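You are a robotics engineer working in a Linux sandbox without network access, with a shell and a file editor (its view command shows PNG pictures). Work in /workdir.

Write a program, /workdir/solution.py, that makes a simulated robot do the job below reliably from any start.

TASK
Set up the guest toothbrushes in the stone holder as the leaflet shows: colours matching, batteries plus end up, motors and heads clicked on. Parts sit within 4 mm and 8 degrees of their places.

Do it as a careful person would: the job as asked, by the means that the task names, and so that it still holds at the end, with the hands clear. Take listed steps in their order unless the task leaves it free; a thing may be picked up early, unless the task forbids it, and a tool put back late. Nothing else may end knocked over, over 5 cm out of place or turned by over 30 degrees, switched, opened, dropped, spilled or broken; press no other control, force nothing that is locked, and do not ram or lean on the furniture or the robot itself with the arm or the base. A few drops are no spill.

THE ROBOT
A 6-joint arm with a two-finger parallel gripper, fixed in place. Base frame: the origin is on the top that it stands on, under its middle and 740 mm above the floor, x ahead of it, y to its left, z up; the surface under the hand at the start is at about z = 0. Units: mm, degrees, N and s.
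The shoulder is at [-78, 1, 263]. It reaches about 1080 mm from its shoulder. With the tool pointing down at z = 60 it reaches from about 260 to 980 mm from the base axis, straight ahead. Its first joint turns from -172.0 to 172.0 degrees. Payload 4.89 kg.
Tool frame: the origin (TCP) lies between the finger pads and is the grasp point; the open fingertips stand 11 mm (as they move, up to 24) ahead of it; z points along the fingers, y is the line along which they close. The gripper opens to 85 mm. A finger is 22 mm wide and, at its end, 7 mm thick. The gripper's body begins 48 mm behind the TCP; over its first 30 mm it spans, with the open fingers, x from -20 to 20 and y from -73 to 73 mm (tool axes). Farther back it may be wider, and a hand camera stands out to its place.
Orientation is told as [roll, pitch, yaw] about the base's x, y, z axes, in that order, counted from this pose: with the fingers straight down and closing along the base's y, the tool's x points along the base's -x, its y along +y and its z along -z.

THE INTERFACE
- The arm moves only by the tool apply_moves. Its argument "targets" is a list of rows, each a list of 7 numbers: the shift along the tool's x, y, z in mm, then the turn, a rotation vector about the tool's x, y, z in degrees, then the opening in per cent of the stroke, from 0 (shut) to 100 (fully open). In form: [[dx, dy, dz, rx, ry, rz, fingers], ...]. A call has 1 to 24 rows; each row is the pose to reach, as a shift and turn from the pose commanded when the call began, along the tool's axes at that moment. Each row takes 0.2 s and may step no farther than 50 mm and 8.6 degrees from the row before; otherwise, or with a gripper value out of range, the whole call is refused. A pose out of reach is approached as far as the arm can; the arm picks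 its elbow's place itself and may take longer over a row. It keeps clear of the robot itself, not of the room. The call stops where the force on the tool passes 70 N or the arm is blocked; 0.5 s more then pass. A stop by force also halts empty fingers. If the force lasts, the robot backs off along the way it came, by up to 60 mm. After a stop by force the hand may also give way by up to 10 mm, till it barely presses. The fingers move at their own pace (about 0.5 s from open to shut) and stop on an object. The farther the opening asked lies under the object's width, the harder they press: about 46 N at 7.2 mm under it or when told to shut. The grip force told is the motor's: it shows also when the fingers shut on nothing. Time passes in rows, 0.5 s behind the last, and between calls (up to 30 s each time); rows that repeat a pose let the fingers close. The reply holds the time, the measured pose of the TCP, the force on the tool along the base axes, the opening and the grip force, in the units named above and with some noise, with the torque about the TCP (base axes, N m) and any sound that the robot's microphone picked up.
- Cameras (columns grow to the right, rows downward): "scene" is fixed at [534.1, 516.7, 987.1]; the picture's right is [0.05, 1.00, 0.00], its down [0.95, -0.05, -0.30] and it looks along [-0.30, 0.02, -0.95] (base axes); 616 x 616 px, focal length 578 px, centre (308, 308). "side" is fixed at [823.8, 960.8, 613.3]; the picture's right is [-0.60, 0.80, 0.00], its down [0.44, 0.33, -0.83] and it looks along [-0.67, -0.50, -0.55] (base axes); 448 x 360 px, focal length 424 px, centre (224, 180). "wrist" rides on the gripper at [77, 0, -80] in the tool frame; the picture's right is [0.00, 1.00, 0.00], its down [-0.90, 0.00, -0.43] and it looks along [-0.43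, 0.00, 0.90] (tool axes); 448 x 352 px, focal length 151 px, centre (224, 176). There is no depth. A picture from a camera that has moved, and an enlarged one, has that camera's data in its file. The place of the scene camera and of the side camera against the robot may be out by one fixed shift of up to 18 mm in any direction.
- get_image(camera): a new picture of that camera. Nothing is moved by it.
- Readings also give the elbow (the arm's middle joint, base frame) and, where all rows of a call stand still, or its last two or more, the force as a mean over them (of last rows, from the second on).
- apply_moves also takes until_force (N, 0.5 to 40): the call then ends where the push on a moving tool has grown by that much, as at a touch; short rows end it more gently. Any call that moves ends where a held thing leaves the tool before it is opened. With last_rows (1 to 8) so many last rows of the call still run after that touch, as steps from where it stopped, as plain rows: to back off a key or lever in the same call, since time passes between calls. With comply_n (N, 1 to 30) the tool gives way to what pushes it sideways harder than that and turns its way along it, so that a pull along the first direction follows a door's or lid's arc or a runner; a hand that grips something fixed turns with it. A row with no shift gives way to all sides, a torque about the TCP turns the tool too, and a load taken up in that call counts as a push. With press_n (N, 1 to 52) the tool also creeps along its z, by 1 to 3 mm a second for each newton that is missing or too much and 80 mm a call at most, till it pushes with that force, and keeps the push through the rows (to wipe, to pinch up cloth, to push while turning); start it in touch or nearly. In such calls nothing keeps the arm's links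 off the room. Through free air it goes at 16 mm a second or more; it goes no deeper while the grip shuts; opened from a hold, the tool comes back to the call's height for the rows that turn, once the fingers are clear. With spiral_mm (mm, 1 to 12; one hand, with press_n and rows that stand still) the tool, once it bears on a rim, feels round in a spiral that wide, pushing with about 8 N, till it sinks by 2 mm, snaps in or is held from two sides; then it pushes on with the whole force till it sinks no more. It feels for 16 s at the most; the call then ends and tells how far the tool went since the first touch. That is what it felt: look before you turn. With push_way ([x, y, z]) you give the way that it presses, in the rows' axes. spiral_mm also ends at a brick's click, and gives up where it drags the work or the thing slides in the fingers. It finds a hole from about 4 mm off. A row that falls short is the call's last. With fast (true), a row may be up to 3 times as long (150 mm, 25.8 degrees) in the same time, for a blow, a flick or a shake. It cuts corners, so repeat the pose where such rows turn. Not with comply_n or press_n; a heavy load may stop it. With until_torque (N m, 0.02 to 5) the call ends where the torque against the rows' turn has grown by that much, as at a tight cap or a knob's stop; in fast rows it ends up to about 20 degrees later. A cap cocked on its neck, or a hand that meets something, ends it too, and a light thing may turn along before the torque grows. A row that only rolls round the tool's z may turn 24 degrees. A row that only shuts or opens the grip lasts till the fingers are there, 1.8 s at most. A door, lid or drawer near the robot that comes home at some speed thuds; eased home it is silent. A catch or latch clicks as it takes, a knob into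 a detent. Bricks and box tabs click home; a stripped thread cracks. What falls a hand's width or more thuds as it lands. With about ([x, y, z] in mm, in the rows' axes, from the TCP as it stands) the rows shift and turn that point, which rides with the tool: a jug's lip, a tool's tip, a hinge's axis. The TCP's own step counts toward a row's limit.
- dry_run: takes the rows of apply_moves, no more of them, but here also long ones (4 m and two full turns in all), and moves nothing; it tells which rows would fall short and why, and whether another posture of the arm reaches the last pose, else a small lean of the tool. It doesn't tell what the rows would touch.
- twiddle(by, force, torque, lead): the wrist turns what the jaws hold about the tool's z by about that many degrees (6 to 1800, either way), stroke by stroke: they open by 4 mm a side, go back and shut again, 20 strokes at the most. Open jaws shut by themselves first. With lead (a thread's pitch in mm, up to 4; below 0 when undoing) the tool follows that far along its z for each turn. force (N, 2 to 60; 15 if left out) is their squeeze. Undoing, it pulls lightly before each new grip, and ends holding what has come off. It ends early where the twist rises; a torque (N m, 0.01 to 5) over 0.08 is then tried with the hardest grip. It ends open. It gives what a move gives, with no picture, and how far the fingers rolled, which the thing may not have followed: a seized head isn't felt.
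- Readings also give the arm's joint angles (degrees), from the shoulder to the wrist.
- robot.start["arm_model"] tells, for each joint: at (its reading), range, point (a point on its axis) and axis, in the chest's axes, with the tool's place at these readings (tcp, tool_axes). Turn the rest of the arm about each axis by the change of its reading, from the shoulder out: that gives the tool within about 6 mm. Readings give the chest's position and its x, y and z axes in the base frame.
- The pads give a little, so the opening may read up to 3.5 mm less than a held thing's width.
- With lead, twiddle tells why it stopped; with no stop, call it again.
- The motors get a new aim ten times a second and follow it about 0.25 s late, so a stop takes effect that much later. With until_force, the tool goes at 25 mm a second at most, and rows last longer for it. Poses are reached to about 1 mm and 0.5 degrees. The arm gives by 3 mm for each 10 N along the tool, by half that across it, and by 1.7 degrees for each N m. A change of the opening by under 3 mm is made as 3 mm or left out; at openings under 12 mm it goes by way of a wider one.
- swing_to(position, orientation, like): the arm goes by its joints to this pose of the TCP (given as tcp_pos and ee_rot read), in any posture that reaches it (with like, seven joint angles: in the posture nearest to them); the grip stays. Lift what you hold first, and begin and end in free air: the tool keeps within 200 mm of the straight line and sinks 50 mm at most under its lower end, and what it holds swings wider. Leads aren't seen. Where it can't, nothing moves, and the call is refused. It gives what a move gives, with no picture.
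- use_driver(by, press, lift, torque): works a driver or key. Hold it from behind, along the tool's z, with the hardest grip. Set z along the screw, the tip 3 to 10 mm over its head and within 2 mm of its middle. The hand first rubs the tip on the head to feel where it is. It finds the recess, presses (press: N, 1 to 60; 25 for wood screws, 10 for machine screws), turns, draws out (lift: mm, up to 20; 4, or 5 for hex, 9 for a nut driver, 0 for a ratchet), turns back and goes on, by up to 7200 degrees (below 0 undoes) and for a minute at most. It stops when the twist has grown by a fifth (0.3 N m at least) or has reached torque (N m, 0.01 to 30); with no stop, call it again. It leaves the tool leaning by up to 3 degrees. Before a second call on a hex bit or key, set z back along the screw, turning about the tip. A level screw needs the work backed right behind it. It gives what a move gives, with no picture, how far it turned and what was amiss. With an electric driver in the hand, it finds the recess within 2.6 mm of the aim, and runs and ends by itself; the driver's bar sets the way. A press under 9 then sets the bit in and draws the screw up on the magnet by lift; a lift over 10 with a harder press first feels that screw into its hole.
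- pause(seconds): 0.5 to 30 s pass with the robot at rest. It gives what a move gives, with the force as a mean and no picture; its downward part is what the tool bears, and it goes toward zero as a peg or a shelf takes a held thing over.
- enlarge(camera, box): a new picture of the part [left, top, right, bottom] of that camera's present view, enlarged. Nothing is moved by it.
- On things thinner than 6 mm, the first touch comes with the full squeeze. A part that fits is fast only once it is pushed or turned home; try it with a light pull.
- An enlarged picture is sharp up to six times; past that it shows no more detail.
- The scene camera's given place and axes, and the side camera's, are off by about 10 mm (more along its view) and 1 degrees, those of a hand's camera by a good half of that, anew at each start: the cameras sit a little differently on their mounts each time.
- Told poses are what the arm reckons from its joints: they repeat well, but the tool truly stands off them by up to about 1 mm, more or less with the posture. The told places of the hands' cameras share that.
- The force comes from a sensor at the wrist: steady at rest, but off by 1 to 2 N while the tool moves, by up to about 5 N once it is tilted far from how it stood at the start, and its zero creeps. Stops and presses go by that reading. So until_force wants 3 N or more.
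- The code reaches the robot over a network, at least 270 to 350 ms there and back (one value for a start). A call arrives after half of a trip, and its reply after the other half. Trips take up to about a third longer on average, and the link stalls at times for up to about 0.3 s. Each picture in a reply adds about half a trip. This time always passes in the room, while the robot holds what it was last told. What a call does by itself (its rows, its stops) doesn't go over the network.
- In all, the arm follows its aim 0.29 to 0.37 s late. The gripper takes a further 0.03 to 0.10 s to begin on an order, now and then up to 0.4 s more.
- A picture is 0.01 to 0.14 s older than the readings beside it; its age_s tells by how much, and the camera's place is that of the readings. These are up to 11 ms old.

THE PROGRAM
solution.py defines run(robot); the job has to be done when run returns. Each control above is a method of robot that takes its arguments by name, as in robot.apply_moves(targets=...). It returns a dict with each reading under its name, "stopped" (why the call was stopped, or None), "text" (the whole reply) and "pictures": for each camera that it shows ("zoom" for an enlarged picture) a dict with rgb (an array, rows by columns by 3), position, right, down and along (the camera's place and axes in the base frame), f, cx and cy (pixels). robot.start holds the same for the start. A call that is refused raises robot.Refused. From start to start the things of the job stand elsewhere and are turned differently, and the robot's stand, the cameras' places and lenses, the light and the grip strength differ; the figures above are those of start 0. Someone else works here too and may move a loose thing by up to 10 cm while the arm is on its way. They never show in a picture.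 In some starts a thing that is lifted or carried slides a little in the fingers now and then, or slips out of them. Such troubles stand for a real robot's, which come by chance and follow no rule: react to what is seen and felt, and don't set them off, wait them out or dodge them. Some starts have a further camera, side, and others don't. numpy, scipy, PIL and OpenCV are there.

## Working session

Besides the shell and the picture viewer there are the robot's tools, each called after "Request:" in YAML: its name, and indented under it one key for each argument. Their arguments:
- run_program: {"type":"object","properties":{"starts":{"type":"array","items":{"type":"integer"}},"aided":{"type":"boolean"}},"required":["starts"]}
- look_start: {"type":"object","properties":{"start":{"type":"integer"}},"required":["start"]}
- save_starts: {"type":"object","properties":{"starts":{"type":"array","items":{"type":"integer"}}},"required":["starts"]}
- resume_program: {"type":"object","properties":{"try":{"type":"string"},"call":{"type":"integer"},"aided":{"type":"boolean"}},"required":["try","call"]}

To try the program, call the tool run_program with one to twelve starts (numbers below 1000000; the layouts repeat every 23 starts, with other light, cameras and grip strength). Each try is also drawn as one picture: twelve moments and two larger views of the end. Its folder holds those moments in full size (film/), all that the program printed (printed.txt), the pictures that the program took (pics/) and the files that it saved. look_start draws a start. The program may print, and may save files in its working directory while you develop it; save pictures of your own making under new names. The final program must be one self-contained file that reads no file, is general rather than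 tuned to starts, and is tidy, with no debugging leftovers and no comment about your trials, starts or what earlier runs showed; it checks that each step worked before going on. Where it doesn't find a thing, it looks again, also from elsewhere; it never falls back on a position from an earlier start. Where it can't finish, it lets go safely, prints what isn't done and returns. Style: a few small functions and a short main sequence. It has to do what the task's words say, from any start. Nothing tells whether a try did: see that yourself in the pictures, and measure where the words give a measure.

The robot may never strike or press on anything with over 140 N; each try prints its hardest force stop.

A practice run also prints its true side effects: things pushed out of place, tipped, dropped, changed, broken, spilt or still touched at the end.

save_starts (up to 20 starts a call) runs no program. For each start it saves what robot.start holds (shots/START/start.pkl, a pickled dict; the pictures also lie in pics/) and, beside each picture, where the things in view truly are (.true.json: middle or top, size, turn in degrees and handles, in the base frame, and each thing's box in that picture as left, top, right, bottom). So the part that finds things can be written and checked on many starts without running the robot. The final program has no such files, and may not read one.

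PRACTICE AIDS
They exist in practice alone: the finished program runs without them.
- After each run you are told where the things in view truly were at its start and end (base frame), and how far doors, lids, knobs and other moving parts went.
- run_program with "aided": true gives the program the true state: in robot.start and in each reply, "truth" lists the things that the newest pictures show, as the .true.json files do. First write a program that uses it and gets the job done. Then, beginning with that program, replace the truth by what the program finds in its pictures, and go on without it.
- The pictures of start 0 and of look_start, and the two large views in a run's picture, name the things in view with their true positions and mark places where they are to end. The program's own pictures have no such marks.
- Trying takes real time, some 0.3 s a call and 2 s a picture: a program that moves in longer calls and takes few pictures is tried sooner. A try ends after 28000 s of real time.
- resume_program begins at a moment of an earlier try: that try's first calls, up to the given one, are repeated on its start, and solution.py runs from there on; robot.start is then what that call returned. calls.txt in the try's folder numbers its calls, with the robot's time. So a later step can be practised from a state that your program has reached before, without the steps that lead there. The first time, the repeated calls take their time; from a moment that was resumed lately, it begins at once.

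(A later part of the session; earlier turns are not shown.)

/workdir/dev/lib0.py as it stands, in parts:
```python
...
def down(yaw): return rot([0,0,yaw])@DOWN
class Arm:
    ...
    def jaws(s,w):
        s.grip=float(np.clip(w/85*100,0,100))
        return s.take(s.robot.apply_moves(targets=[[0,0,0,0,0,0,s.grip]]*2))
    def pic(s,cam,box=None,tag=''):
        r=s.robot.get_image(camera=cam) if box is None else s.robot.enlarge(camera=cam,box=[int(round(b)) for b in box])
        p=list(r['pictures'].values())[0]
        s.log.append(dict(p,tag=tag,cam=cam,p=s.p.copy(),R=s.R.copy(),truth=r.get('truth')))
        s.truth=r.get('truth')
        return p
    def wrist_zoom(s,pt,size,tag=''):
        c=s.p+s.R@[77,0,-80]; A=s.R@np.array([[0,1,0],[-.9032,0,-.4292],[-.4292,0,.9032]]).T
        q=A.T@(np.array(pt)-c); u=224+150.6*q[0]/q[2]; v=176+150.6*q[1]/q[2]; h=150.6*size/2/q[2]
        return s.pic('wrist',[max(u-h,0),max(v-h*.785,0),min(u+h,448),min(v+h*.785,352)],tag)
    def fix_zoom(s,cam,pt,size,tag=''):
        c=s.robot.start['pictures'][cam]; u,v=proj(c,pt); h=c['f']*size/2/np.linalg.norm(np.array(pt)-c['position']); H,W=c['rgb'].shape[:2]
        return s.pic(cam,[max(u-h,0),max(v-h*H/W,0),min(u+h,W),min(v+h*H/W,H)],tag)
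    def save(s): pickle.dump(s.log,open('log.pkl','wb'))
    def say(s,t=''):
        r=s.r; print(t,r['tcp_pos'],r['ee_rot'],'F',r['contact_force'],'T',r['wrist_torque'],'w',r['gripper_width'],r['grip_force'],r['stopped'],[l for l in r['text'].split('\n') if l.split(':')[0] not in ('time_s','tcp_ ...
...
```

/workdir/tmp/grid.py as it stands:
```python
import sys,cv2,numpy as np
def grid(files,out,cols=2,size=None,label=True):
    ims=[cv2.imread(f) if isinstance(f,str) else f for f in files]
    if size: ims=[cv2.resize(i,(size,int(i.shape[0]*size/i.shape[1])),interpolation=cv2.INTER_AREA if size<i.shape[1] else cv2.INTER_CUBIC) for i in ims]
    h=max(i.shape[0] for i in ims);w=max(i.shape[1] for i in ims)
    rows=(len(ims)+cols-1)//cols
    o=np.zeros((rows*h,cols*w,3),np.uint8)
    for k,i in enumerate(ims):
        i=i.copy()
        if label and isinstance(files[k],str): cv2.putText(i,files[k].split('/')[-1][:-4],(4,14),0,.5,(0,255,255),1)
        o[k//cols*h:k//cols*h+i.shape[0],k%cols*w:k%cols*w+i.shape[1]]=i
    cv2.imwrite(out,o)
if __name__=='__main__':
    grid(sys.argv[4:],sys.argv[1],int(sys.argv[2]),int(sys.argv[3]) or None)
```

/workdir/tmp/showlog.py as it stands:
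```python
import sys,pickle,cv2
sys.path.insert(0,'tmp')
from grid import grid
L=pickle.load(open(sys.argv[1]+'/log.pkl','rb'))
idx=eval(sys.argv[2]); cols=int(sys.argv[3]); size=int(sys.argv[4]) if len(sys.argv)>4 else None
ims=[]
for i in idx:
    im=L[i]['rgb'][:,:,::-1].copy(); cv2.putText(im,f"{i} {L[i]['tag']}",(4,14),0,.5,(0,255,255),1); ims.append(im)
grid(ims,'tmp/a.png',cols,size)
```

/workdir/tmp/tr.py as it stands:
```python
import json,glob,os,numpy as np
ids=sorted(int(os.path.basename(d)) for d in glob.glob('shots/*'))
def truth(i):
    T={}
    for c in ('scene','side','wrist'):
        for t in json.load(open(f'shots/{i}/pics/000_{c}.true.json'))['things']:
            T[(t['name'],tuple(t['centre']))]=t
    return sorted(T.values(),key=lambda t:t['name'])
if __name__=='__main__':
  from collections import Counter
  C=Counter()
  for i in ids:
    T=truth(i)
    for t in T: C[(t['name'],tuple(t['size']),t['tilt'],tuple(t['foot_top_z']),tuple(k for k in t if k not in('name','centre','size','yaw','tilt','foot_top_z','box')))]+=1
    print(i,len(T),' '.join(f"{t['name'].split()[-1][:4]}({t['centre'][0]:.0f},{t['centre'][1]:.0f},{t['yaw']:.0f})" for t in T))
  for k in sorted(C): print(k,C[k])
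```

View /workdir/tmp/a.png

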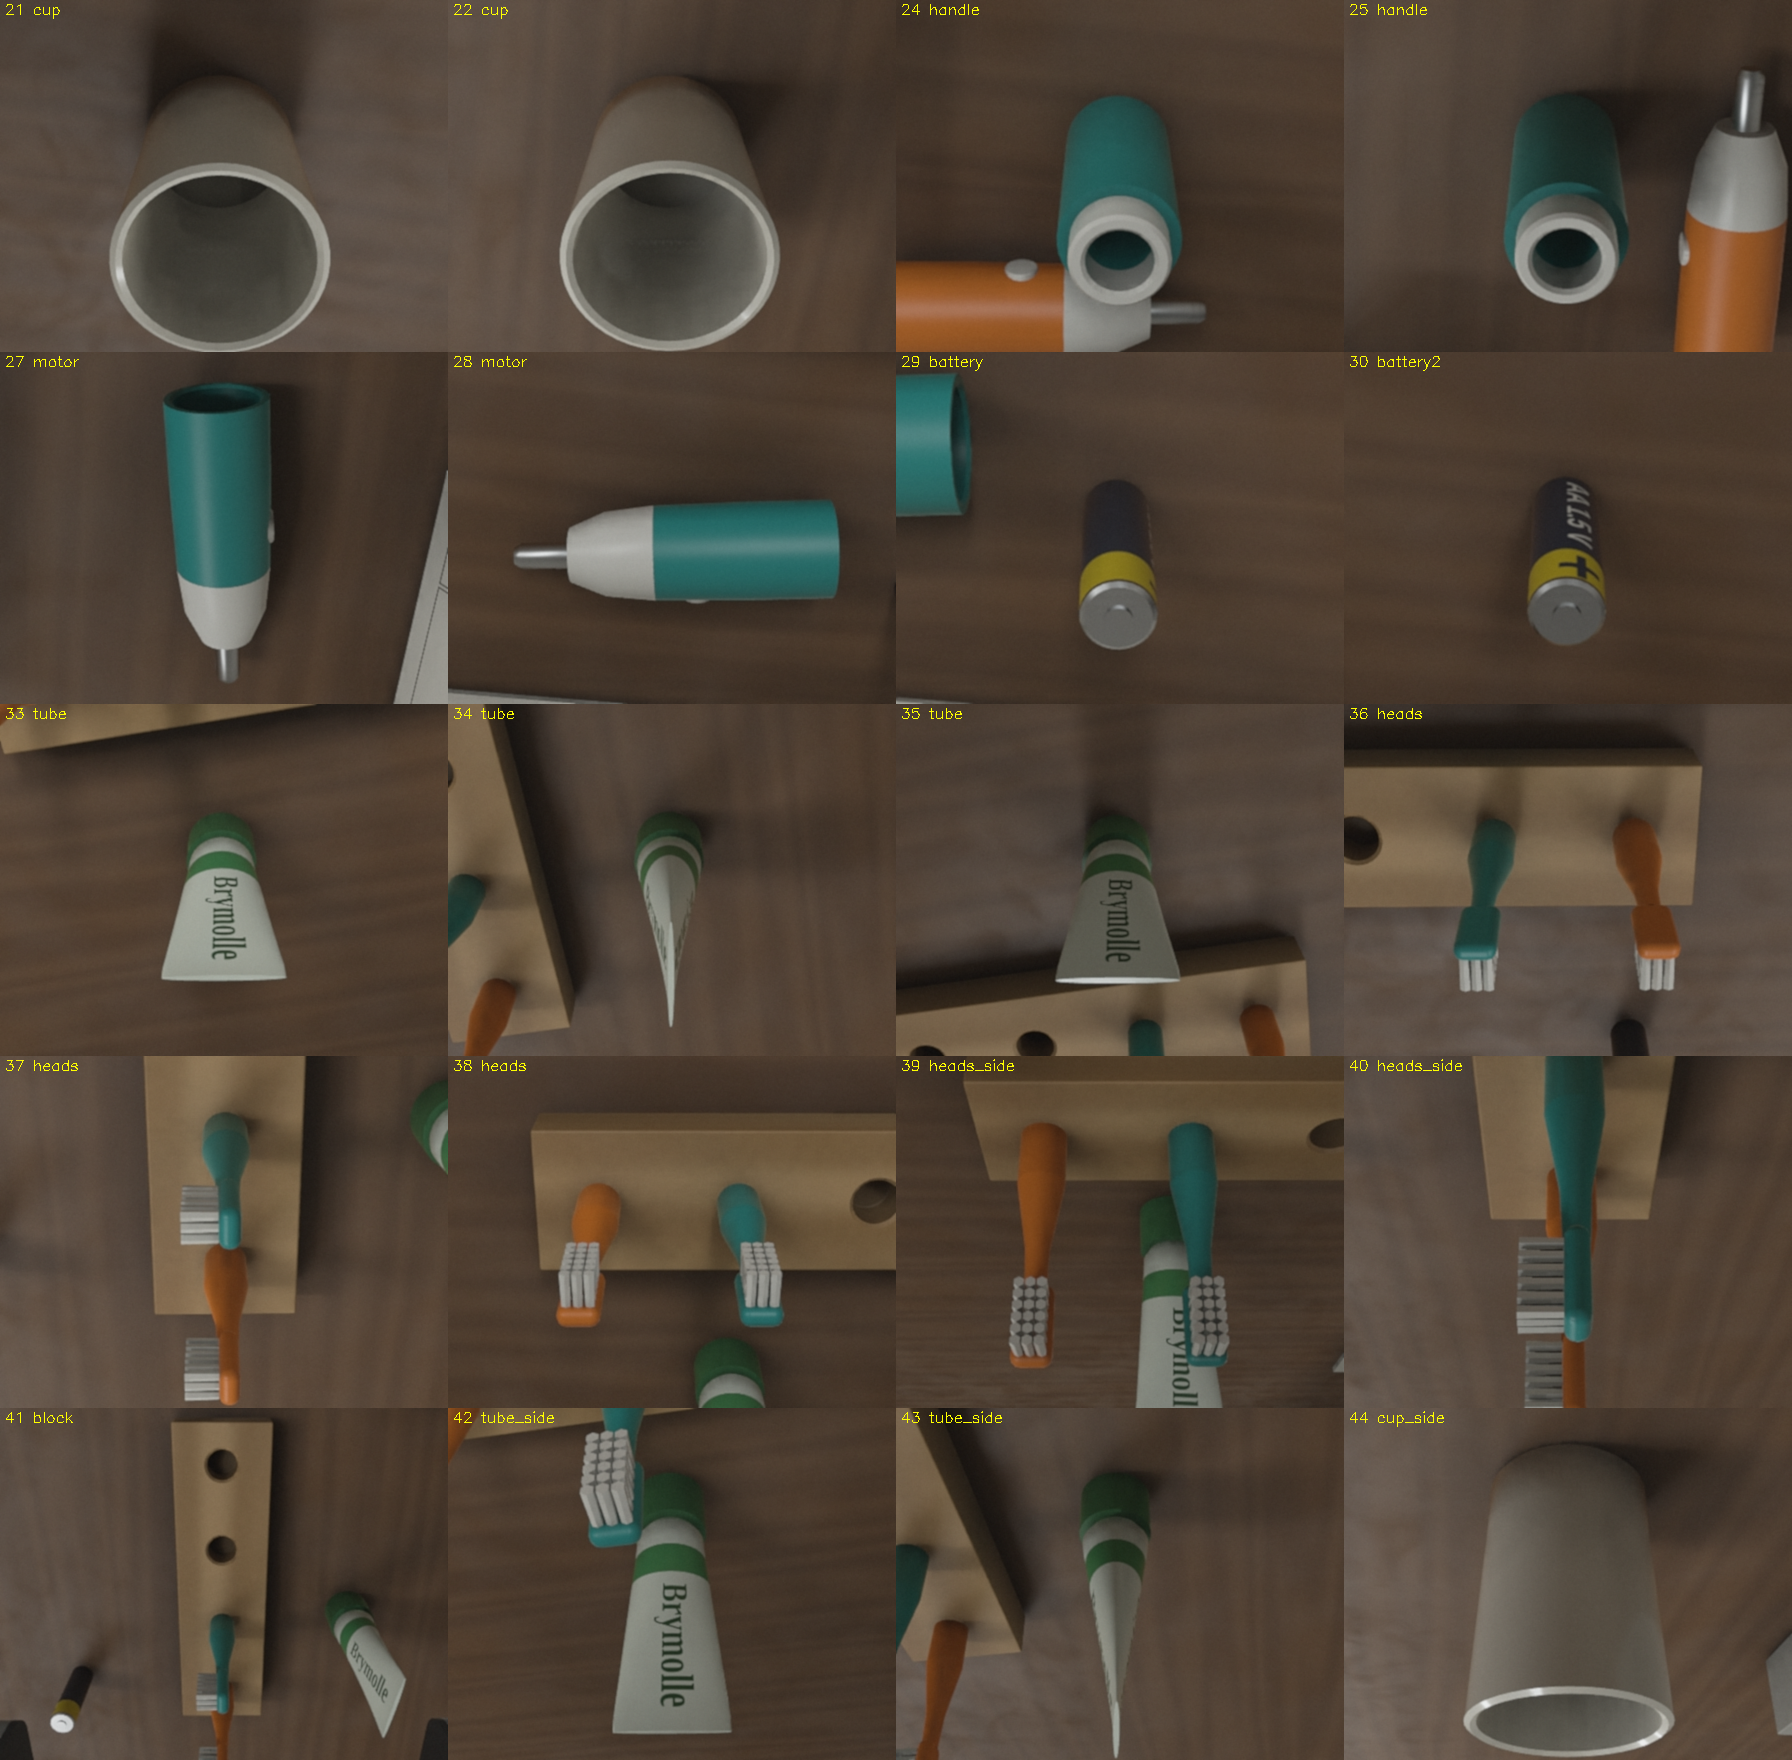

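```bash
cd /workdir; cat > dev/vis0.py <<'E'
import numpy as np, cv2
from scipy.spatial.transform import Rotation as Rot
from scipy.ndimage import map_coordinates
from scipy.optimize import least_squares
def rot(v): return Rot.from_rotvec(np.radians(v)).as_matrix()
def pose(p=(0,0,0),v=(0,0,0)):
    T=np.eye(4); T[:3,:3]=rot(v); T[:3,3]=p; return T
def put(T,P): return P@T[:3,:3].T+T[:3,3]
class Pic:
    def __init__(s,d,fix=np.eye(4)):
        s.rgb=d['rgb']; s.f=d['f']; s.c=np.array([d['cx'],d['cy']])-.5
        s.told=np.eye(4); s.told[:3,:3]=Rot.from_matrix(np.array([d['right'],d['down'],d['along']]).T).as_matrix(); s.told[:3,3]=d['position']
        s.T=s.told@fix
        s.lab=cv2.GaussianBlur(cv2.cvtColor(s.rgb.astype(np.float32)/255,cv2.COLOR_RGB2Lab),(0,0),1.0)
    def px(s,P,T=None):
        T=s.T if T is None else T
        q=(P-T[:3,3])@T[:3,:3]
        return q[...,:2]/q[...,2:]*s.f+s.c
A=np.linspace(0,2*np.pi,60,endpoint=False)
def ring(z,r,ry=None,x=0,y=0): return np.c_[x+r*np.cos(A),y+(r if ry is None else ry)*np.sin(A),np.full(len(A),z)]
def lathe(*zr): return np.vstack([ring(*q) for q in zr])
def box(x,y,z): return np.array([[a,b,c] for a in x for b in y for c in z],float)
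def paint(pic,model,T,flat=False):
    lab=np.full(pic.rgb.shape[:2],-1,np.int16); hulls={}
    order=range(len(model)) if flat else np.argsort([-np.linalg.norm(put(T,v.mean(0))-pic.T[:3,3]) for _,v in model])
    for k in order:
        uv=pic.px(put(T,model[k][1])); h=cv2.convexHull(uv.astype(np.float32),returnPoints=False)[:,0]
        cv2.fillConvexPoly(lab,np.round(uv[h]*16).astype(np.int32),int(k),shift=4); hulls[k]=h
    return lab,hulls
def outline(pic,model,T,flat=False,gap=4):
    lab,hulls=paint(pic,model,T,flat); H,W=lab.shape; out=[]
    col=np.array([c for c,_ in model]+['none'])
    for k,h in hulls.items():
        V=model[k][1]; a,b=h,np.roll(h,-1); uv=pic.px(put(T,V)); d=uv[b]-uv[a]; L=np.linalg.norm(d,axis=1); S=np.r_[0,np.cumsum(L)]
        s=np.arange(gap/2,S[-1],gap); i=np.searchsorted(S,s)-1; t=((s-S[i])/L[i])[:,None]
        P=V[a[i]]*(1-t)+V[b[i]]*t; q=pic.px(put(T,P)); n=(d/np.maximum(L,1e-9)[:,None])[i][:,::-1]*[1,-1]
        n*=np.sign(np.sum(n*(q-uv.mean(0)),1))[:,None]
        ok=(q[:,0]>5)&(q[:,0]<W-6)&(q[:,1]>5)&(q[:,1]<H-6)
        at=lambda u: lab[np.clip(np.round(u[:,1]).astype(int),0,H-1),np.clip(np.round(u[:,0]).astype(int),0,W-1)]
        ok&=(at(q-2*n)==k)&(col[at(q+2*n)]!=col[k])
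        rank=list(hulls); ok&=np.array([o<0 or rank.index(o)<rank.index(k) for o in at(q+2*n)],bool)
        out.append((np.full(ok.sum(),k),a[i][ok],b[i][ok],t[ok],n[ok]))
    return [np.concatenate(x) for x in zip(*out)]
def points(model,k,a,b,t):
    off=np.r_[0,np.cumsum([len(v) for _,v in model])]; V=np.vstack([v for _,v in model])
    return V[off[k]+a]*(1-t)+V[off[k]+b]*t
def search(pic,q,n,reach):
    s=np.arange(-reach-1.5,reach+1.6,.5); u=q[:,None]+n[:,None]*s[:,None]
    prof=cv2.remap(pic.lab,u[...,0].astype(np.float32),u[...,1].astype(np.float32),cv2.INTER_LINEAR,borderMode=cv2.BORDER_REPLICATE)
    g=np.linalg.norm(prof[:,4:]-prof[:,:-4],axis=2); s=s[2:-2]
    w=g*np.exp(-.5*(s/reach)**2); w[:,1:-1]*=(g[:,1:-1]>=g[:,2:])&(g[:,1:-1]>=g[:,:-2])
    j=np.argmax(w[:,1:-1],1)+1; r=np.arange(len(q)); l,m,h=g[r,j-1],g[r,j],g[r,j+1]
    return s[j]+np.clip(.25*(h-l)/np.maximum(2*m-l-h,1e-6),-.5,.5), m*(w[r,j]>0)
def bundle(pics,make,x0,reaches=(20,10,5,3,3),flat=False,prior=None):
    """make(x) -> model, T, fix"""
    x=np.array(x0,float)
    for reach in reaches:
        model,T,fix=make(x); obs=[]
        for p in pics:
            p.T=p.told@fix; k,a,b,t,n=outline(p,model,T,flat)
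            if len(k)<3: continue
            q=p.px(put(T,points(model,k,a,b,t))); d,g=search(p,q,n,reach)
            obs.append((p,k,a,b,t,n,q+n*d[:,None],np.clip(g/8,0,1)))
        def res(x):
            model,T,fix=make(x)
            r=[np.sum((p.px(put(T,points(model,k,a,b,t)),p.told@fix)-q)*n,1)*w for p,k,a,b,t,n,q,w in obs]
            return np.concatenate(r+[(x-x0)*(1e-2 if prior is None else prior)])
        s=least_squares(res,x,loss='cauchy',f_scale=reach/5,max_nfev=15); x=s.x
    return x,obs,s.fun
def draw(p,model,T,flat=False):
    im=cv2.resize(p.rgb[:,:,::-1],None,fx=1.5,fy=1.5,interpolation=cv2.INTER_CUBIC); k,a,b,t,n=outline(p,model,T,flat)
    for u in (p.px(put(T,points(model,k,a,b,t)))+.5)*1.5-.5: im[int(round(u[1])),int(round(u[0]))]=(255,0,255)
    return im
E
cat > dev/dims1.py <<'E'
import sys,pickle; sys.path[:0]=['dev','tmp']
from vis0 import *; from grid import grid
np.set_printoptions(precision=2,suppress=True,linewidth=200)
L=pickle.load(open('runs/006_start0/log.pkl','rb'))
def ringpts(p,hue):
    hsv=cv2.cvtColor(p.rgb,cv2.COLOR_RGB2HSV); m=(hsv[...,0]>75)&(hsv[...,0]<100)&(hsv[...,1]>70)
    return np.argwhere(m)[:,::-1].mean(0)
pics=[Pic(l) for l in L[:21] if l['tag']=='rings']
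def r0(x): return np.concatenate([p.px(np.array([x[6],x[7],38]),p.told@pose(x[:3],x[3:6]))-ringpts(p,0) for p in pics]+[x[:6]*.5])
s=least_squares(r0,np.r_[np.zeros(6),205,429],loss='cauchy',f_scale=3); print(s.x,s.fun)
pics=[Pic(l) for l in L[:21]]
def make(x):
    xs=x[10:14]; ro,ri,rt,rc=x[14:18]
    m=[('stone',box([-x[18],x[18]],[-x[19],x[19]],[38])),('teal',ring(38,ro,x=xs[0])),('stone',ring(38,ri,x=xs[0])),('orange',ring(38,ro,x=xs[1])),('stone',ring(38,ri,x=xs[1])),('hole',ring(38,rt,x=xs[2])),('hole',ring(38,rc,x=xs[3]))]
    return m,pose([x[6],x[7],x[8]],[0,0,x[9]]),pose(x[:3],x[3:6])
x0=np.r_[s.x[:6],216,516,0,83,-88,-30,24,82,21.5,17,14,25,120,40]
x,obs,f=bundle(pics,make,x0,flat=True,reaches=(12,8,5,3,3))
print(x,np.median(abs(f)))
m,T,fix=make(x); pickle.dump(fix,open('tmp/fix0.pkl','wb'))
for p,k,a,b,t,n,q,w in obs:
    e=np.sum((p.px(put(T,points(m,k,a,b,t)))-q)*n,1); sc=np.linalg.norm(p.T[:3,3]-T[:3,3])/p.f
    print('%.2f mm/px'%sc,[round(float(np.median(abs(e[k==j]))*sc),2) if (k==j).any() else None for j in range(7)])
grid([draw(pics[i],m,T,True) for i in (0,1,9,10,15,14)],'tmp/a.png',3)
E
time python3 dev/dims1.py
```

```text
[ -1.29  -1.48   1.71   0.9    0.47   0.13 205.43 426.34] [  1.09   0.84  -0.38   1.    -0.62   0.27 -34.58 -30.78   0.36  -2.29  -0.06  -3.03  -0.08   1.46  -0.65  -0.74   0.85   0.45   0.24   0.07]
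[ -1.77  -4.12   4.9    0.46   0.59   0.28 216.36 516.39   0.31  83.12 -90.09 -31.95  21.37  79.97  21.41  16.87  13.2   24.97 119.95  39.91] 0.27300404187837274
0.38 mm/px [0.24, 0.08, 0.13, 0.08, 0.12, 0.3, None]
0.37 mm/px [0.19, None, None, 0.06, 0.05, 0.61, 0.55]
0.80 mm/px [0.13, 0.11, 2.08, 0.11, 0.75, 0.44, 0.43]
0.41 mm/px [0.1, 0.08, 0.1, 0.11, 0.14, None, None]
0.33 mm/px [0.07, None, None, 0.14, 0.18, 0.5, 0.33]
0.77 mm/px [0.24, 0.06, 0.17, 0.17, 0.18, 0.49, 0.33]
0.37 mm/px [0.1, 0.24, 0.17, 0.22, 0.21, None, None]
0.38 mm/px [0.07, None, None, 0.12, None, 0.49, 0.54]
0.80 mm/px [0.25, 0.28, 0.45, 0.25, 0.4, 0.54, 0.55]
0.41 mm/px [0.18, 0.09, 0.09, 0.05, 0.14, 0.8, None]
0.29 mm/px [0.05, None, None, 0.05, 0.08, 0.78, 0.56]
0.72 mm/px [0.21, 0.09, 0.28, 0.11, 0.38, 0.62, 0.22]
0.37 mm/px [0.07, 0.05, 0.06, 0.05, 0.06, None, None]
0.35 mm/px [0.09, None, None, None, None, 0.03, 0.14]
0.77 mm/px [0.25, 0.1, 0.22, 0.16, 0.19, 0.12, 0.17]
0.38 mm/px [0.06, 0.07, 0.05, 0.05, 0.06, 0.03, None]
0.38 mm/px [0.08, None, None, 0.06, 0.1, 0.17, 0.16]
0.81 mm/px [0.18, 0.13, 0.28, 0.1, 0.21, 0.12, 0.13]
0.33 mm/px [0.16, 0.04, 0.08, 0.07, 0.09, 0.68, None]
0.37 mm/px [0.15, None, None, 0.1, 0.18, 0.74, 0.73]
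0.75 mm/px [0.06, 0.12, 1.59, 0.13, 0.44, 0.92, 0.75]
real	0m3.544s
user	0m5.426s
sys	0m0.319s
```

View /workdir/tmp/a.png

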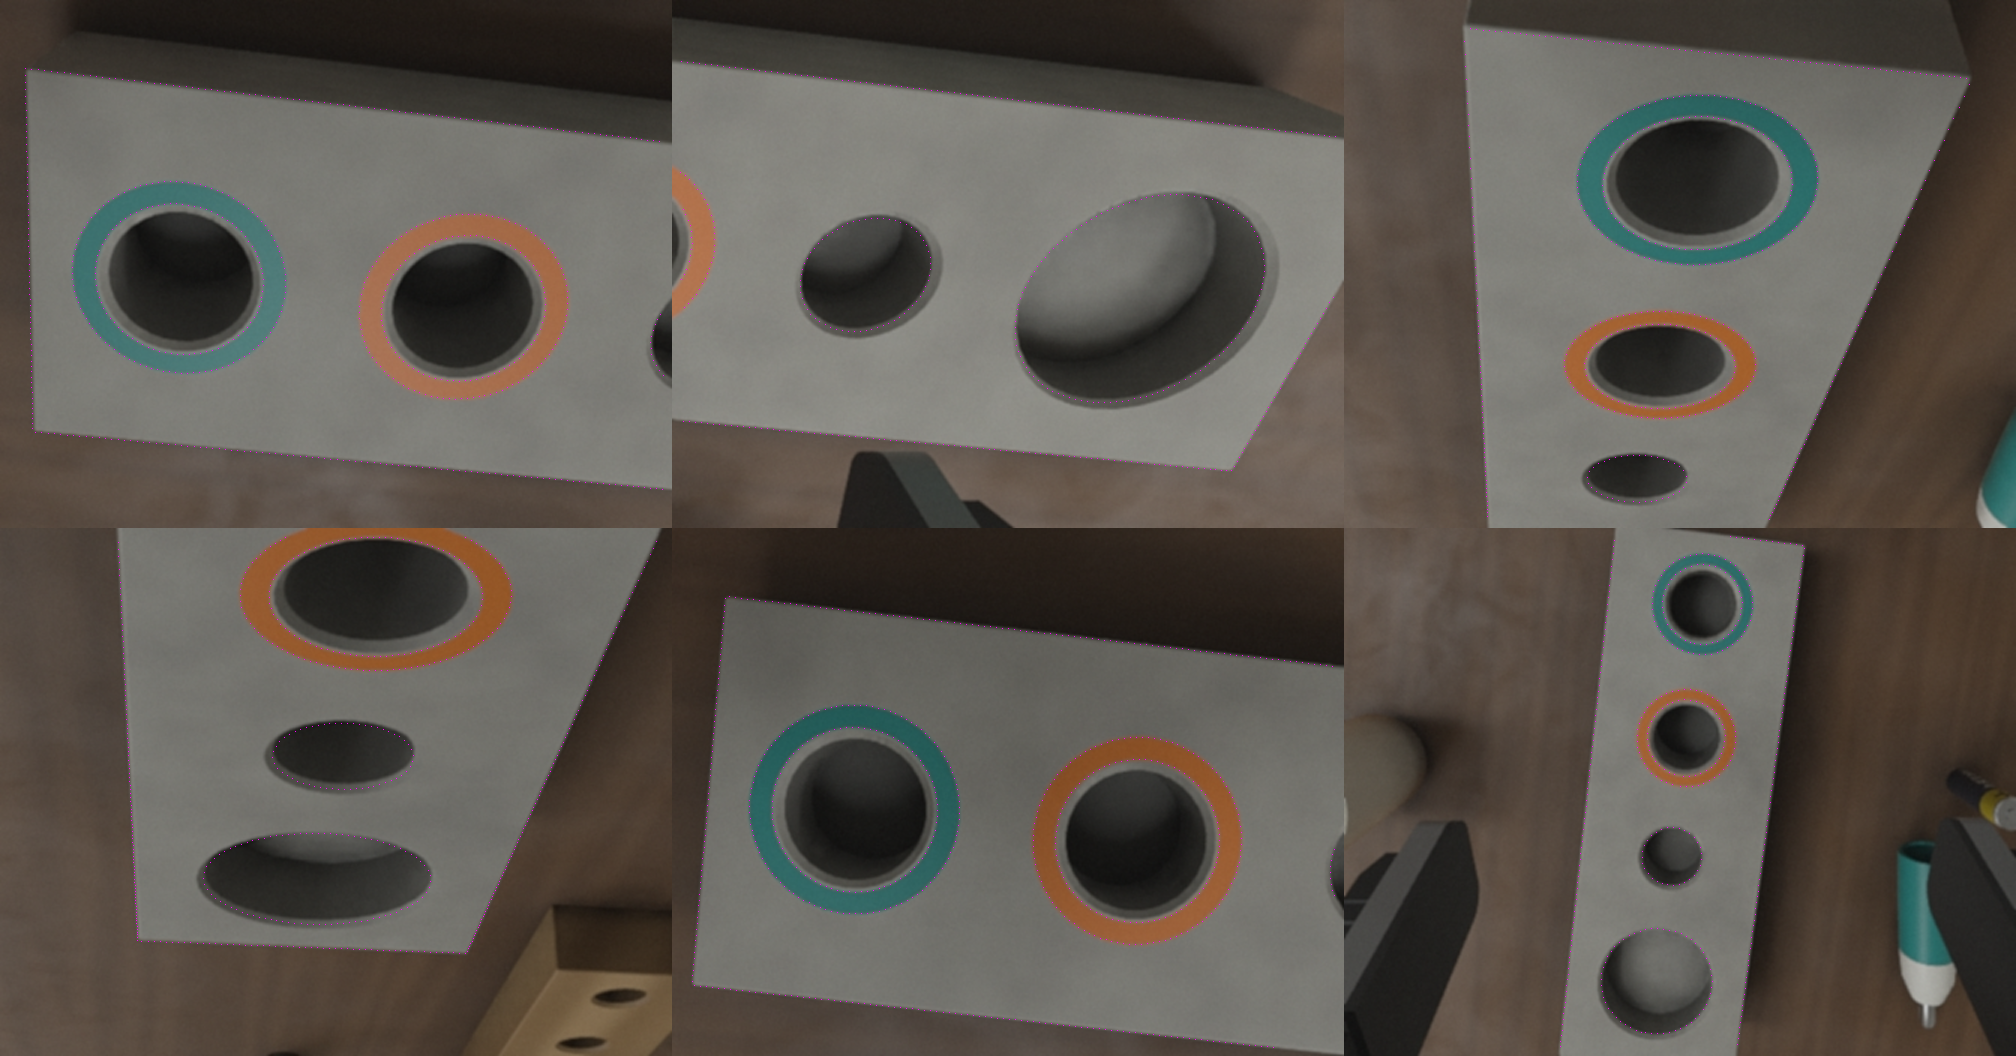

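```bash
cd /workdir; cat > dev/dims2.py <<'E'
import sys,pickle; sys.path[:0]=['dev','tmp']
from vis0 import *; from grid import grid
np.set_printoptions(precision=2,suppress=True,linewidth=200)
L=pickle.load(open('runs/006_start0/log.pkl','rb')); fix=pickle.load(open('tmp/fix0.pkl','rb'))
ims=[]
def go(name,idx,mk,x0,show,flat=False,reaches=(8,5,3,3,3)):
    pics=[Pic(L[i],fix) for i in idx]
    x,obs,f=bundle(pics,lambda x:(*mk(x),fix),x0,flat=flat,reaches=reaches,prior=.3)
    print(name,x,round(np.median(abs(f)),2))
    for i in show: ims.append(draw(pics[i],*mk(x),flat))
Z=.3
go('pockets',[1,4,7,10,13,16,19],lambda x:([('h',ring(x[4],x[2],x=x[0])),('h',ring(x[4],x[3],x=x[1]))],pose([216.36,516.39,Z],[0,0,83.12])),[22,80,13.2,25,37],[])
go('cup',[21,22,23,44],lambda x:([('a',lathe((0,x[2]),(75,x[3]))),('b',ring(x[5],x[3])),('c',ring(x[5]+.01,x[4]))],pose([x[0],x[1],Z])),[365,505,23,27,24,75],[0,3],flat=True)
go('handle',[24,25,26],lambda x:([('a',lathe((0,x[2]),(x[3],x[2]))),('b',lathe((x[3],x[4]),(67,x[4]),(68,x[4]-.7))),('c',ring(68.01,x[5]))],pose([x[0],x[1],Z])),[162,319,14,58,11,8],[0,2],flat=True)
go('battery',[30,31,32],lambda x:([('a',lathe((0,x[2]),(x[3],x[2]))),('b',lathe((x[3],x[2]),(x[4],x[2]))),('c',lathe((x[4],x[2]),(x[5],x[2]-.3)))],pose([x[0],x[1],Z])),[249,854,7.1,37,48.5,49.5],[0,1],flat=True)
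go('motor',[27,28],lambda x:([('a',lathe((0,x[3]),(x[4],x[3]))),('b',lathe((x[4],x[3]),(x[5],x[6]),(x[7],x[8]))),('c',lathe((x[7],x[9]),(89,x[9]),(90,x[9]-1)))],pose([x[0],x[1],14+Z],[0,0,x[2]])@pose(v=[0,91,0])@pose([0,0,-45])),[94,591,92,14,50,64,12.5,75,7.5,3],[0,1])
def tube(x): return [('g',lathe((0,x[3]),(x[4],x[3]))),('w',lathe((x[4],x[5]),(x[6],x[5]))),('g',lathe((x[6],x[5]),(x[7],x[8],x[9]))),('w',lathe((x[7],x[8],x[9]),(97,x[10],x[11])))],pose([x[0],x[1],Z],[0,0,x[2]])
go('tube',[33,34,35,43],tube,[76,830,73,12.5,18,11.5,28,40,12,10,16.5,1],[0,1,3])
def head(x):
    return [('t',lathe((12,x[3]),(x[4],x[3]))),('t',lathe((x[4],x[3]),(x[5],x[6]))),('t',lathe((x[5],x[6]),(x[7],x[6]))),('t',box([-x[8],x[8]],[x[9],x[10]],[x[7],x[14]])),('w',box([-x[11],x[11]],[x[12],x[9]],[x[13],x[15]]))],pose([x[0],x[1],20+Z],[0,0,x[2]])
go('head',[36,37,38,39,40],head,[151.5,818.5,82,7,22,42,3.3,52,5.5,-2.5,2.5,4.5,-12,54,75,73],[0,1,2,3,4])
grid(ims,'tmp/a.png',4,500)
E
time python3 dev/dims2.py
```

```text
pockets [22.02 81.08 13.26 25.09 36.6 ] 0.22
cup [364.58 504.63  23.4   27.15  23.93  75.05] 0.35
handle [161.84 318.81  14.    58.4   11.28   7.46] 0.44
battery [249.02 853.97   6.96  36.28  47.96  48.78] 0.42
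motor [ 93.37 591.08  91.95  14.01  49.92  64.62  11.89  74.2    7.74   1.31] 0.31
tube [ 76.21 829.56  73.43  12.44  17.49  11.61  24.02  43.79  12.92   8.38  17.15   1.03] 0.3
head [151.77 818.8   81.58   7.21  16.89  41.73   3.3   53.96   4.97  -2.77   2.43   4.12 -12.07  54.99  74.04  72.78] 0.31
real	0m1.932s
user	0m2.450s
sys	0m0.108s
```

View /workdir/tmp/a.png

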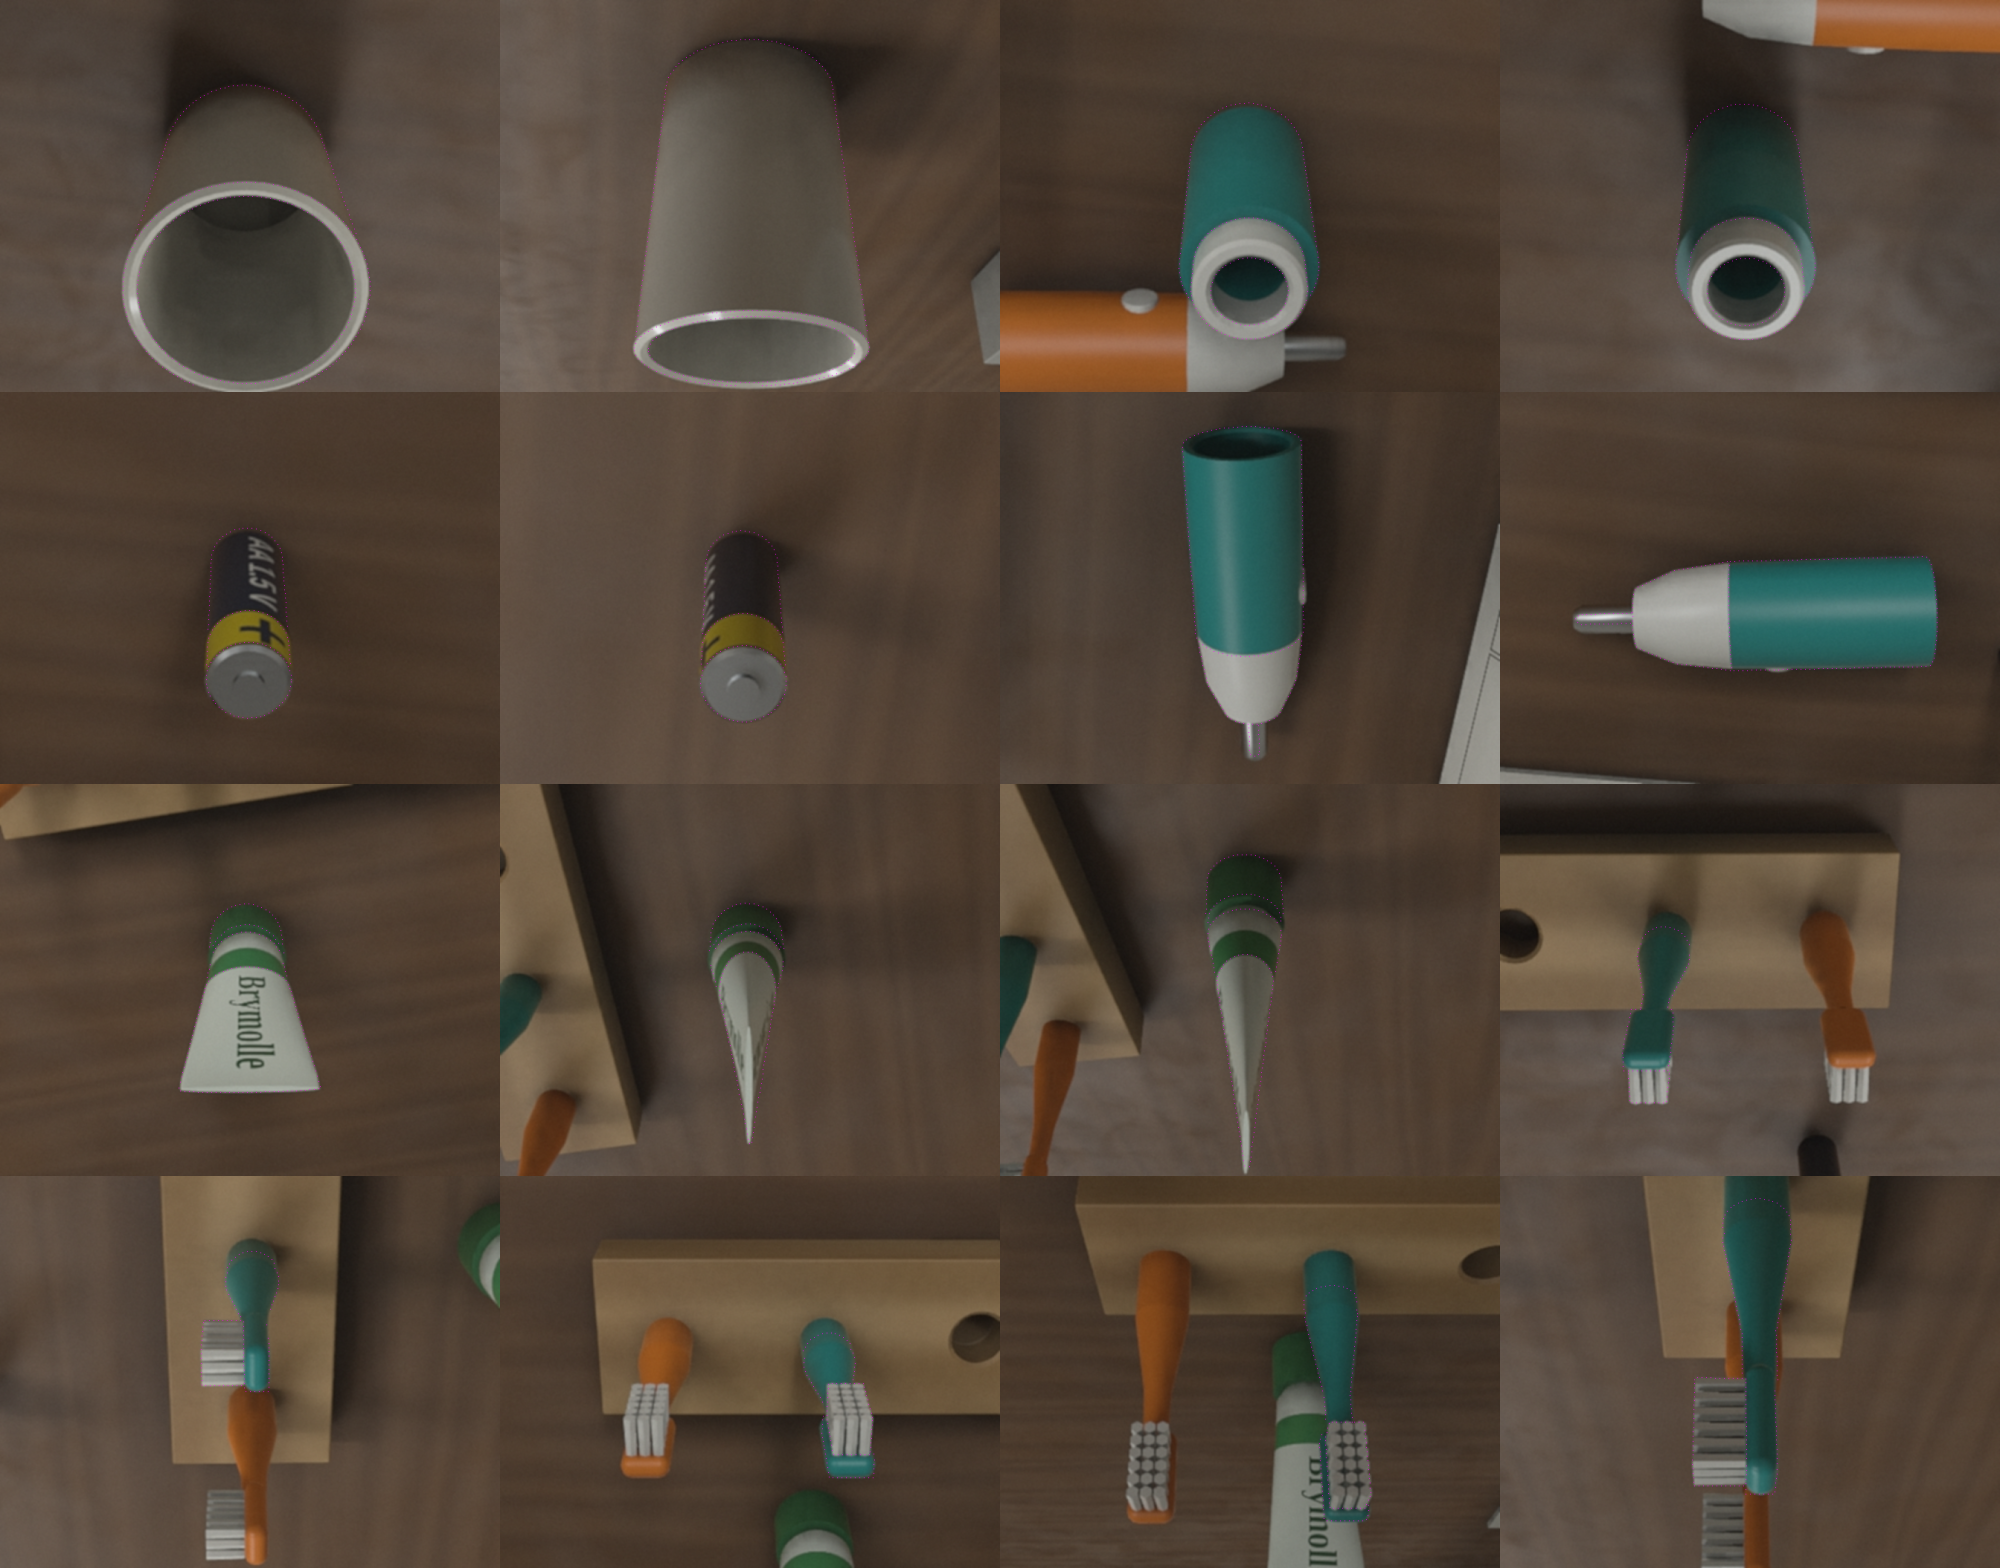

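```bash
cd /workdir
cat > dev/e3.py <<'E'
HP=np.array([216.36,516.39,0]); HY=83.12
def pocket(x): return HP+rot([0,0,HY])@[x,0,0]
def Z(p,z): return np.array([p[0],p[1],z])
def over(a,p,R,z=200):
    a.go(Z(a.p,max(z,a.p[2]))); a.go(Z(p,z),R)
def touch(a,d,f,step=4):
    r=a.go(a.p+[0,0,-d],step=step,until_force=f); a.say('touch'); return r
def inhand(a,tag): a.wrist_zoom(a.p+a.R@[0,0,20],110,tag)
def run(robot):
    a=Arm(robot)
    a.go([-68,600,380]); a.go([300,516,300])
    h=[161.84,318.81,0]; R=down(HY)
    a.jaws(44); over(a,h,R,130); a.go(Z(h,60),R,fine=True); a.say('at handle'); a.jaws(20); a.say('grip'); inhand(a,'handle')
    over(a,pocket(-90),R,140); a.go(Z(pocket(-90),104),R,fine=True); a.say('over'); inhand(a,'handle over')
    touch(a,45,8); a.jaws(40); a.say('released')
    b=[249.02,853.97,0]
    a.go(Z(a.p,140)); a.jaws(28); over(a,b,R,180); a.go(Z(b,60),R,fine=True); a.jaws(8); a.say('grip batt'); inhand(a,'batt')
    over(a,pocket(-90),R,180); a.go(Z(pocket(-90),142),R,fine=True); a.say('over'); inhand(a,'batt over')
    touch(a,45,8); inhand(a,'batt in'); a.jaws(24); a.say('released'); a.go(Z(a.p,130)); inhand(a,'batt released'); a.pic('scene'); print([t for t in a.truth if t['name'] in('battery','brush handle')])
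    a.jaws(0); touch(a,30,15); a.go(Z(a.p,160)); a.pic('scene'); print([t for t in a.truth if t['name'] in('battery','brush handle')])
    # motor: axis yaw 91.95, centre (93.37,591.08); camera on top, lean 45 toward tip
    ax=rot([0,0,91.95])@[1,0,0]; m=np.array([93.37,591.08,14])-45*ax
    R=down(91.95)@rot([0,-45,0]); print('toolz',R[:,2],'toolx',R[:,0])
    R=down(91.95+180)@rot([0,-45,0]); print('toolz',R[:,2],'toolx',R[:,0])
    a.save()
E
cat dev/lib0.py dev/e3.py > solution.py
```

```text
(no output)
```

Request:
run_program:
  starts: [0]
  aided: true

```text
start 0: the program ran to its end; ended at 63 s after 39 calls; force stops 0; side effects: none; picture: runs/007_start0/film.png
truly, at the start (base frame, mm): stone holder middle [216.0, 516.0, 19.0], turned 83.0 degrees; brush handle middle [162.0, 319.0, 34.0], turned -5.0 degrees; battery middle [75.0, 515.0, 25.0], turned 2.0 degrees; brush handle middle [84.0, 162.0, 34.0], turned -30.0 degrees; battery middle [249.0, 854.0, 25.0], turned 68.0 degrees; travel toothpaste middle [76.0, 830.0, 49.0], turned 73.0 degrees; rinsing cup middle [365.0, 505.0, 38.0], turned -90.0 degrees; brush motor middle [94.0, 591.0, 14.0], turned 92.0 degrees; brush head middle [154.0, 818.0, 58.0], turned 82.0 degrees; brush motor middle [115.0, 339.0, 14.0], turned -91.0 degrees; brush head middle [161.0, 864.0, 58.0], turned 82.0 degrees; leaflet middle [-73.0, 513.0, 133.0], turned 84.0 degrees; peg block middle [149.0, 796.0, 16.0], turned 82.0 degrees
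truly, at the end (base frame, mm): stone holder middle [216.0, 516.0, 19.0], turned 83.0 degrees; brush handle middle [206.0, 427.0, 42.0], turned -6.0 degrees; battery middle [75.0, 515.0, 25.0], turned 2.0 degrees; brush handle middle [84.0, 162.0, 34.0], turned -30.0 degrees; battery middle [206.0, 427.0, 63.0], turned 69.0 degrees; travel toothpaste middle [76.0, 830.0, 49.0], turned 73.0 degrees; rinsing cup middle [365.0, 505.0, 38.0], turned -90.0 degrees; brush motor middle [94.0, 591.0, 14.0], turned 92.0 degrees; brush head middle [154.0, 818.0, 58.0], turned 82.0 degrees; brush motor middle [115.0, 339.0, 14.0], turned -91.0 degrees; brush head middle [161.0, 864.0, 58.0], turned 82.0 degrees; leaflet middle [-73.0, 513.0, 133.0], turned 84.0 degrees; peg block middle [149.0, 796.0, 16.0], turned 82.0 degrees
OP stopped in row 12: the force on the tool changed by as much as was asked; the commanded pose now lies on the row's line, as far along as the tool got
touch [205.9, 426.3, 100.0] [0.1, 0.0, 83.3] F [0.1, -0.4, 1.1] T [0.02, -0.01, 0.04] w 14.0 27.2 stopped in row 12: the force on the tool changed by as much as was asked; the commanded pose now lies on the row's line, as far along as the tool got ["stopped in row 12: the force on the tool changed by as much as was asked; the commanded pose now lies on the row's line, as far along as the tool got"]
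released [205.9, 426.4, 100.0] [0.1, 0.0, 83.3] F [0.1, -0.4, 0.2] T [0.08, 0.01, 0.02] w 23.5 0.1 None ['mean force: [0.13, -0.23, 0.35]']
[{'name': 'brush handle', 'centre': [206.0, 427.0, 42.0], 'size': [28.0, 28.0, 68.0], 'yaw': -6.0, 'tilt': 0, 'foot_top_z': [8.0, 76.0]}, {'name': 'battery', 'centre': [75.0, 515.0, 25.0], 'size': [14.0, 14.0, 50.0], 'yaw': 2.0, 'tilt': 0, 'foot_top_z': [0.0, 51.0]}, {'name': 'brush handle', 'centre': [84.0, 162.0, 34.0], 'size': [28.0, 28.0, 68.0], 'yaw': -30.0, 'tilt': 0, 'foot_top_z': [0.0, 68.0]}, {'name': 'battery', 'centre': [206.0, 427.0, 63.0], 'size': [14.0, 14.0, 50.0], 'yaw': 69.0, 'tilt': 0, 'foot_top_z': [38.0, 89.0]}]
STOP stopped in row 8: the force on the tool changed by as much as was asked; the commanded pose now lies on the row's line, as far along as the tool got
touch [205.6, 427.5, 111.9] [0.0, -0.1, 82.8] F [0.1, -0.4, 2.7] T [0.01, 0.0, -0.02] w 0.0 36.0 stopped in row 8: the force on the tool changed by as much as was asked; the commanded pose now lies on the row's line, as far along as the tool got ["stopped in row 8: the force on the tool changed by as much as was asked; the commanded pose now lies on the row's line, as far along as the tool got"]
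[{'name': 'brush handle', 'centre': [206.0, 427.0, 42.0], 'size': [28.0, 28.0, 68.0], 'yaw': -6.0, 'tilt': 0, 'foot_top_z': [8.0, 76.0]}, {'name': 'battery', 'centre': [75.0, 515.0, 25.0], 'size': [14.0, 14.0, 50.0], 'yaw': 2.0, 'tilt': 0, 'foot_top_z': [0.0, 51.0]}, {'name': 'brush handle', 'centre': [84.0, 162.0, 34.0], 'size': [28.0, 28.0, 68.0], 'yaw': -30.0, 'tilt': 0, 'foot_top_z': [0.0, 68.0]}, {'name': 'battery', 'centre': [206.0, 427.0, 63.0], 'size': [14.0, 14.0, 50.0], 'yaw': 69.0, 'tilt': 0, 'foot_top_z': [38.0, 89.0]}]
toolz [-0.02406097  0.7066973  -0.70710678] toolx [ 0.02406097 -0.7066973  -0.70710678]
toolz [ 0.02406097 -0.7066973  -0.70710678] toolx [-0.02406097  0.7066973  -0.70710678]
```

```bash
cd /workdir; cut -c1-200 runs/007_start0/printed.txt | head -12; tail -3 runs/007_start0/calls.txt; python3 tmp/showlog.py runs/007_start0 "range(6)" 3
```

```text
at handle [162.8, 319.0, 59.6] [0.0, -0.1, 83.4] F [0.0, 0.1, 0.0] T [-0.03, -0.02, 0.01] w 44.5 0.1 None []
grip [162.7, 319.0, 59.6] [0.0, -0.1, 83.4] F [-0.2, 0.2, 0.8] T [-0.06, -0.05, 0.01] w 27.2 35.9 None ['mean force: [-0.17, 0.0, 0.61]']
over [205.9, 427.2, 103.6] [0.0, 0.4, 82.9] F [-0.3, -0.4, 0.3] T [0.06, -0.08, 0.02] w 27.2 35.6 None []
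STOP stopped in row 12: the force on the tool changed by as much as was asked; the commanded pose now lies on the row's line, as far along as the tool got
touch [206.1, 427.3, 67.5] [0.0, 0.3, 82.9] F [-0.3, 0.1, 0.8] T [0.04, -0.03, 0.01] w 27.2 36.1 stopped in row 12: the force on the tool changed by as much as was asked; the commanded pose now lies o
released [206.0, 427.2, 67.5] [0.0, 0.3, 82.9] F [-0.2, -0.1, 0.0] T [0.01, -0.03, 0.01] w 40.0 0.0 None ['mean force: [-0.2, -0.16, 0.29]']
grip batt [248.3, 853.6, 60.3] [0.0, 0.3, 83.4] F [0.1, 0.0, -0.3] T [-0.02, 0.0, -0.02] w 14.0 26.6 None ['mean force: [-0.06, 0.1, 0.03]']
over [205.0, 427.1, 141.9] [0.1, 0.0, 83.3] F [0.1, 0.0, 0.2] T [0.01, 0.01, 0.01] w 14.0 27.3 None []
STOP stopped in row 12: the force on the tool changed by as much as was asked; the commanded pose now lies on the row's line, as far along as the tool got
touch [205.9, 426.3, 100.0] [0.1, 0.0, 83.3] F [0.1, -0.4, 1.1] T [0.02, -0.01, 0.04] w 14.0 27.2 stopped in row 12: the force on the tool changed by as much as was asked; the commanded pose now lies 
released [205.9, 426.4, 100.0] [0.1, 0.0, 83.3] F [0.1, -0.4, 0.2] T [0.08, 0.01, 0.02] w 23.5 0.1 None ['mean force: [0.13, -0.23, 0.35]']
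[{'name': 'brush handle', 'centre': [206.0, 427.0, 42.0], 'size': [28.0, 28.0, 68.0], 'yaw': -6.0, 'tilt': 0, 'foot_top_z': [8.0, 76.0]}, {'name': 'battery', 'centre': [75.0, 515.0, 25.0], 'size': [14
37 60.7 s apply_moves
38 62.2 s apply_moves
39 62.6 s get_image
```

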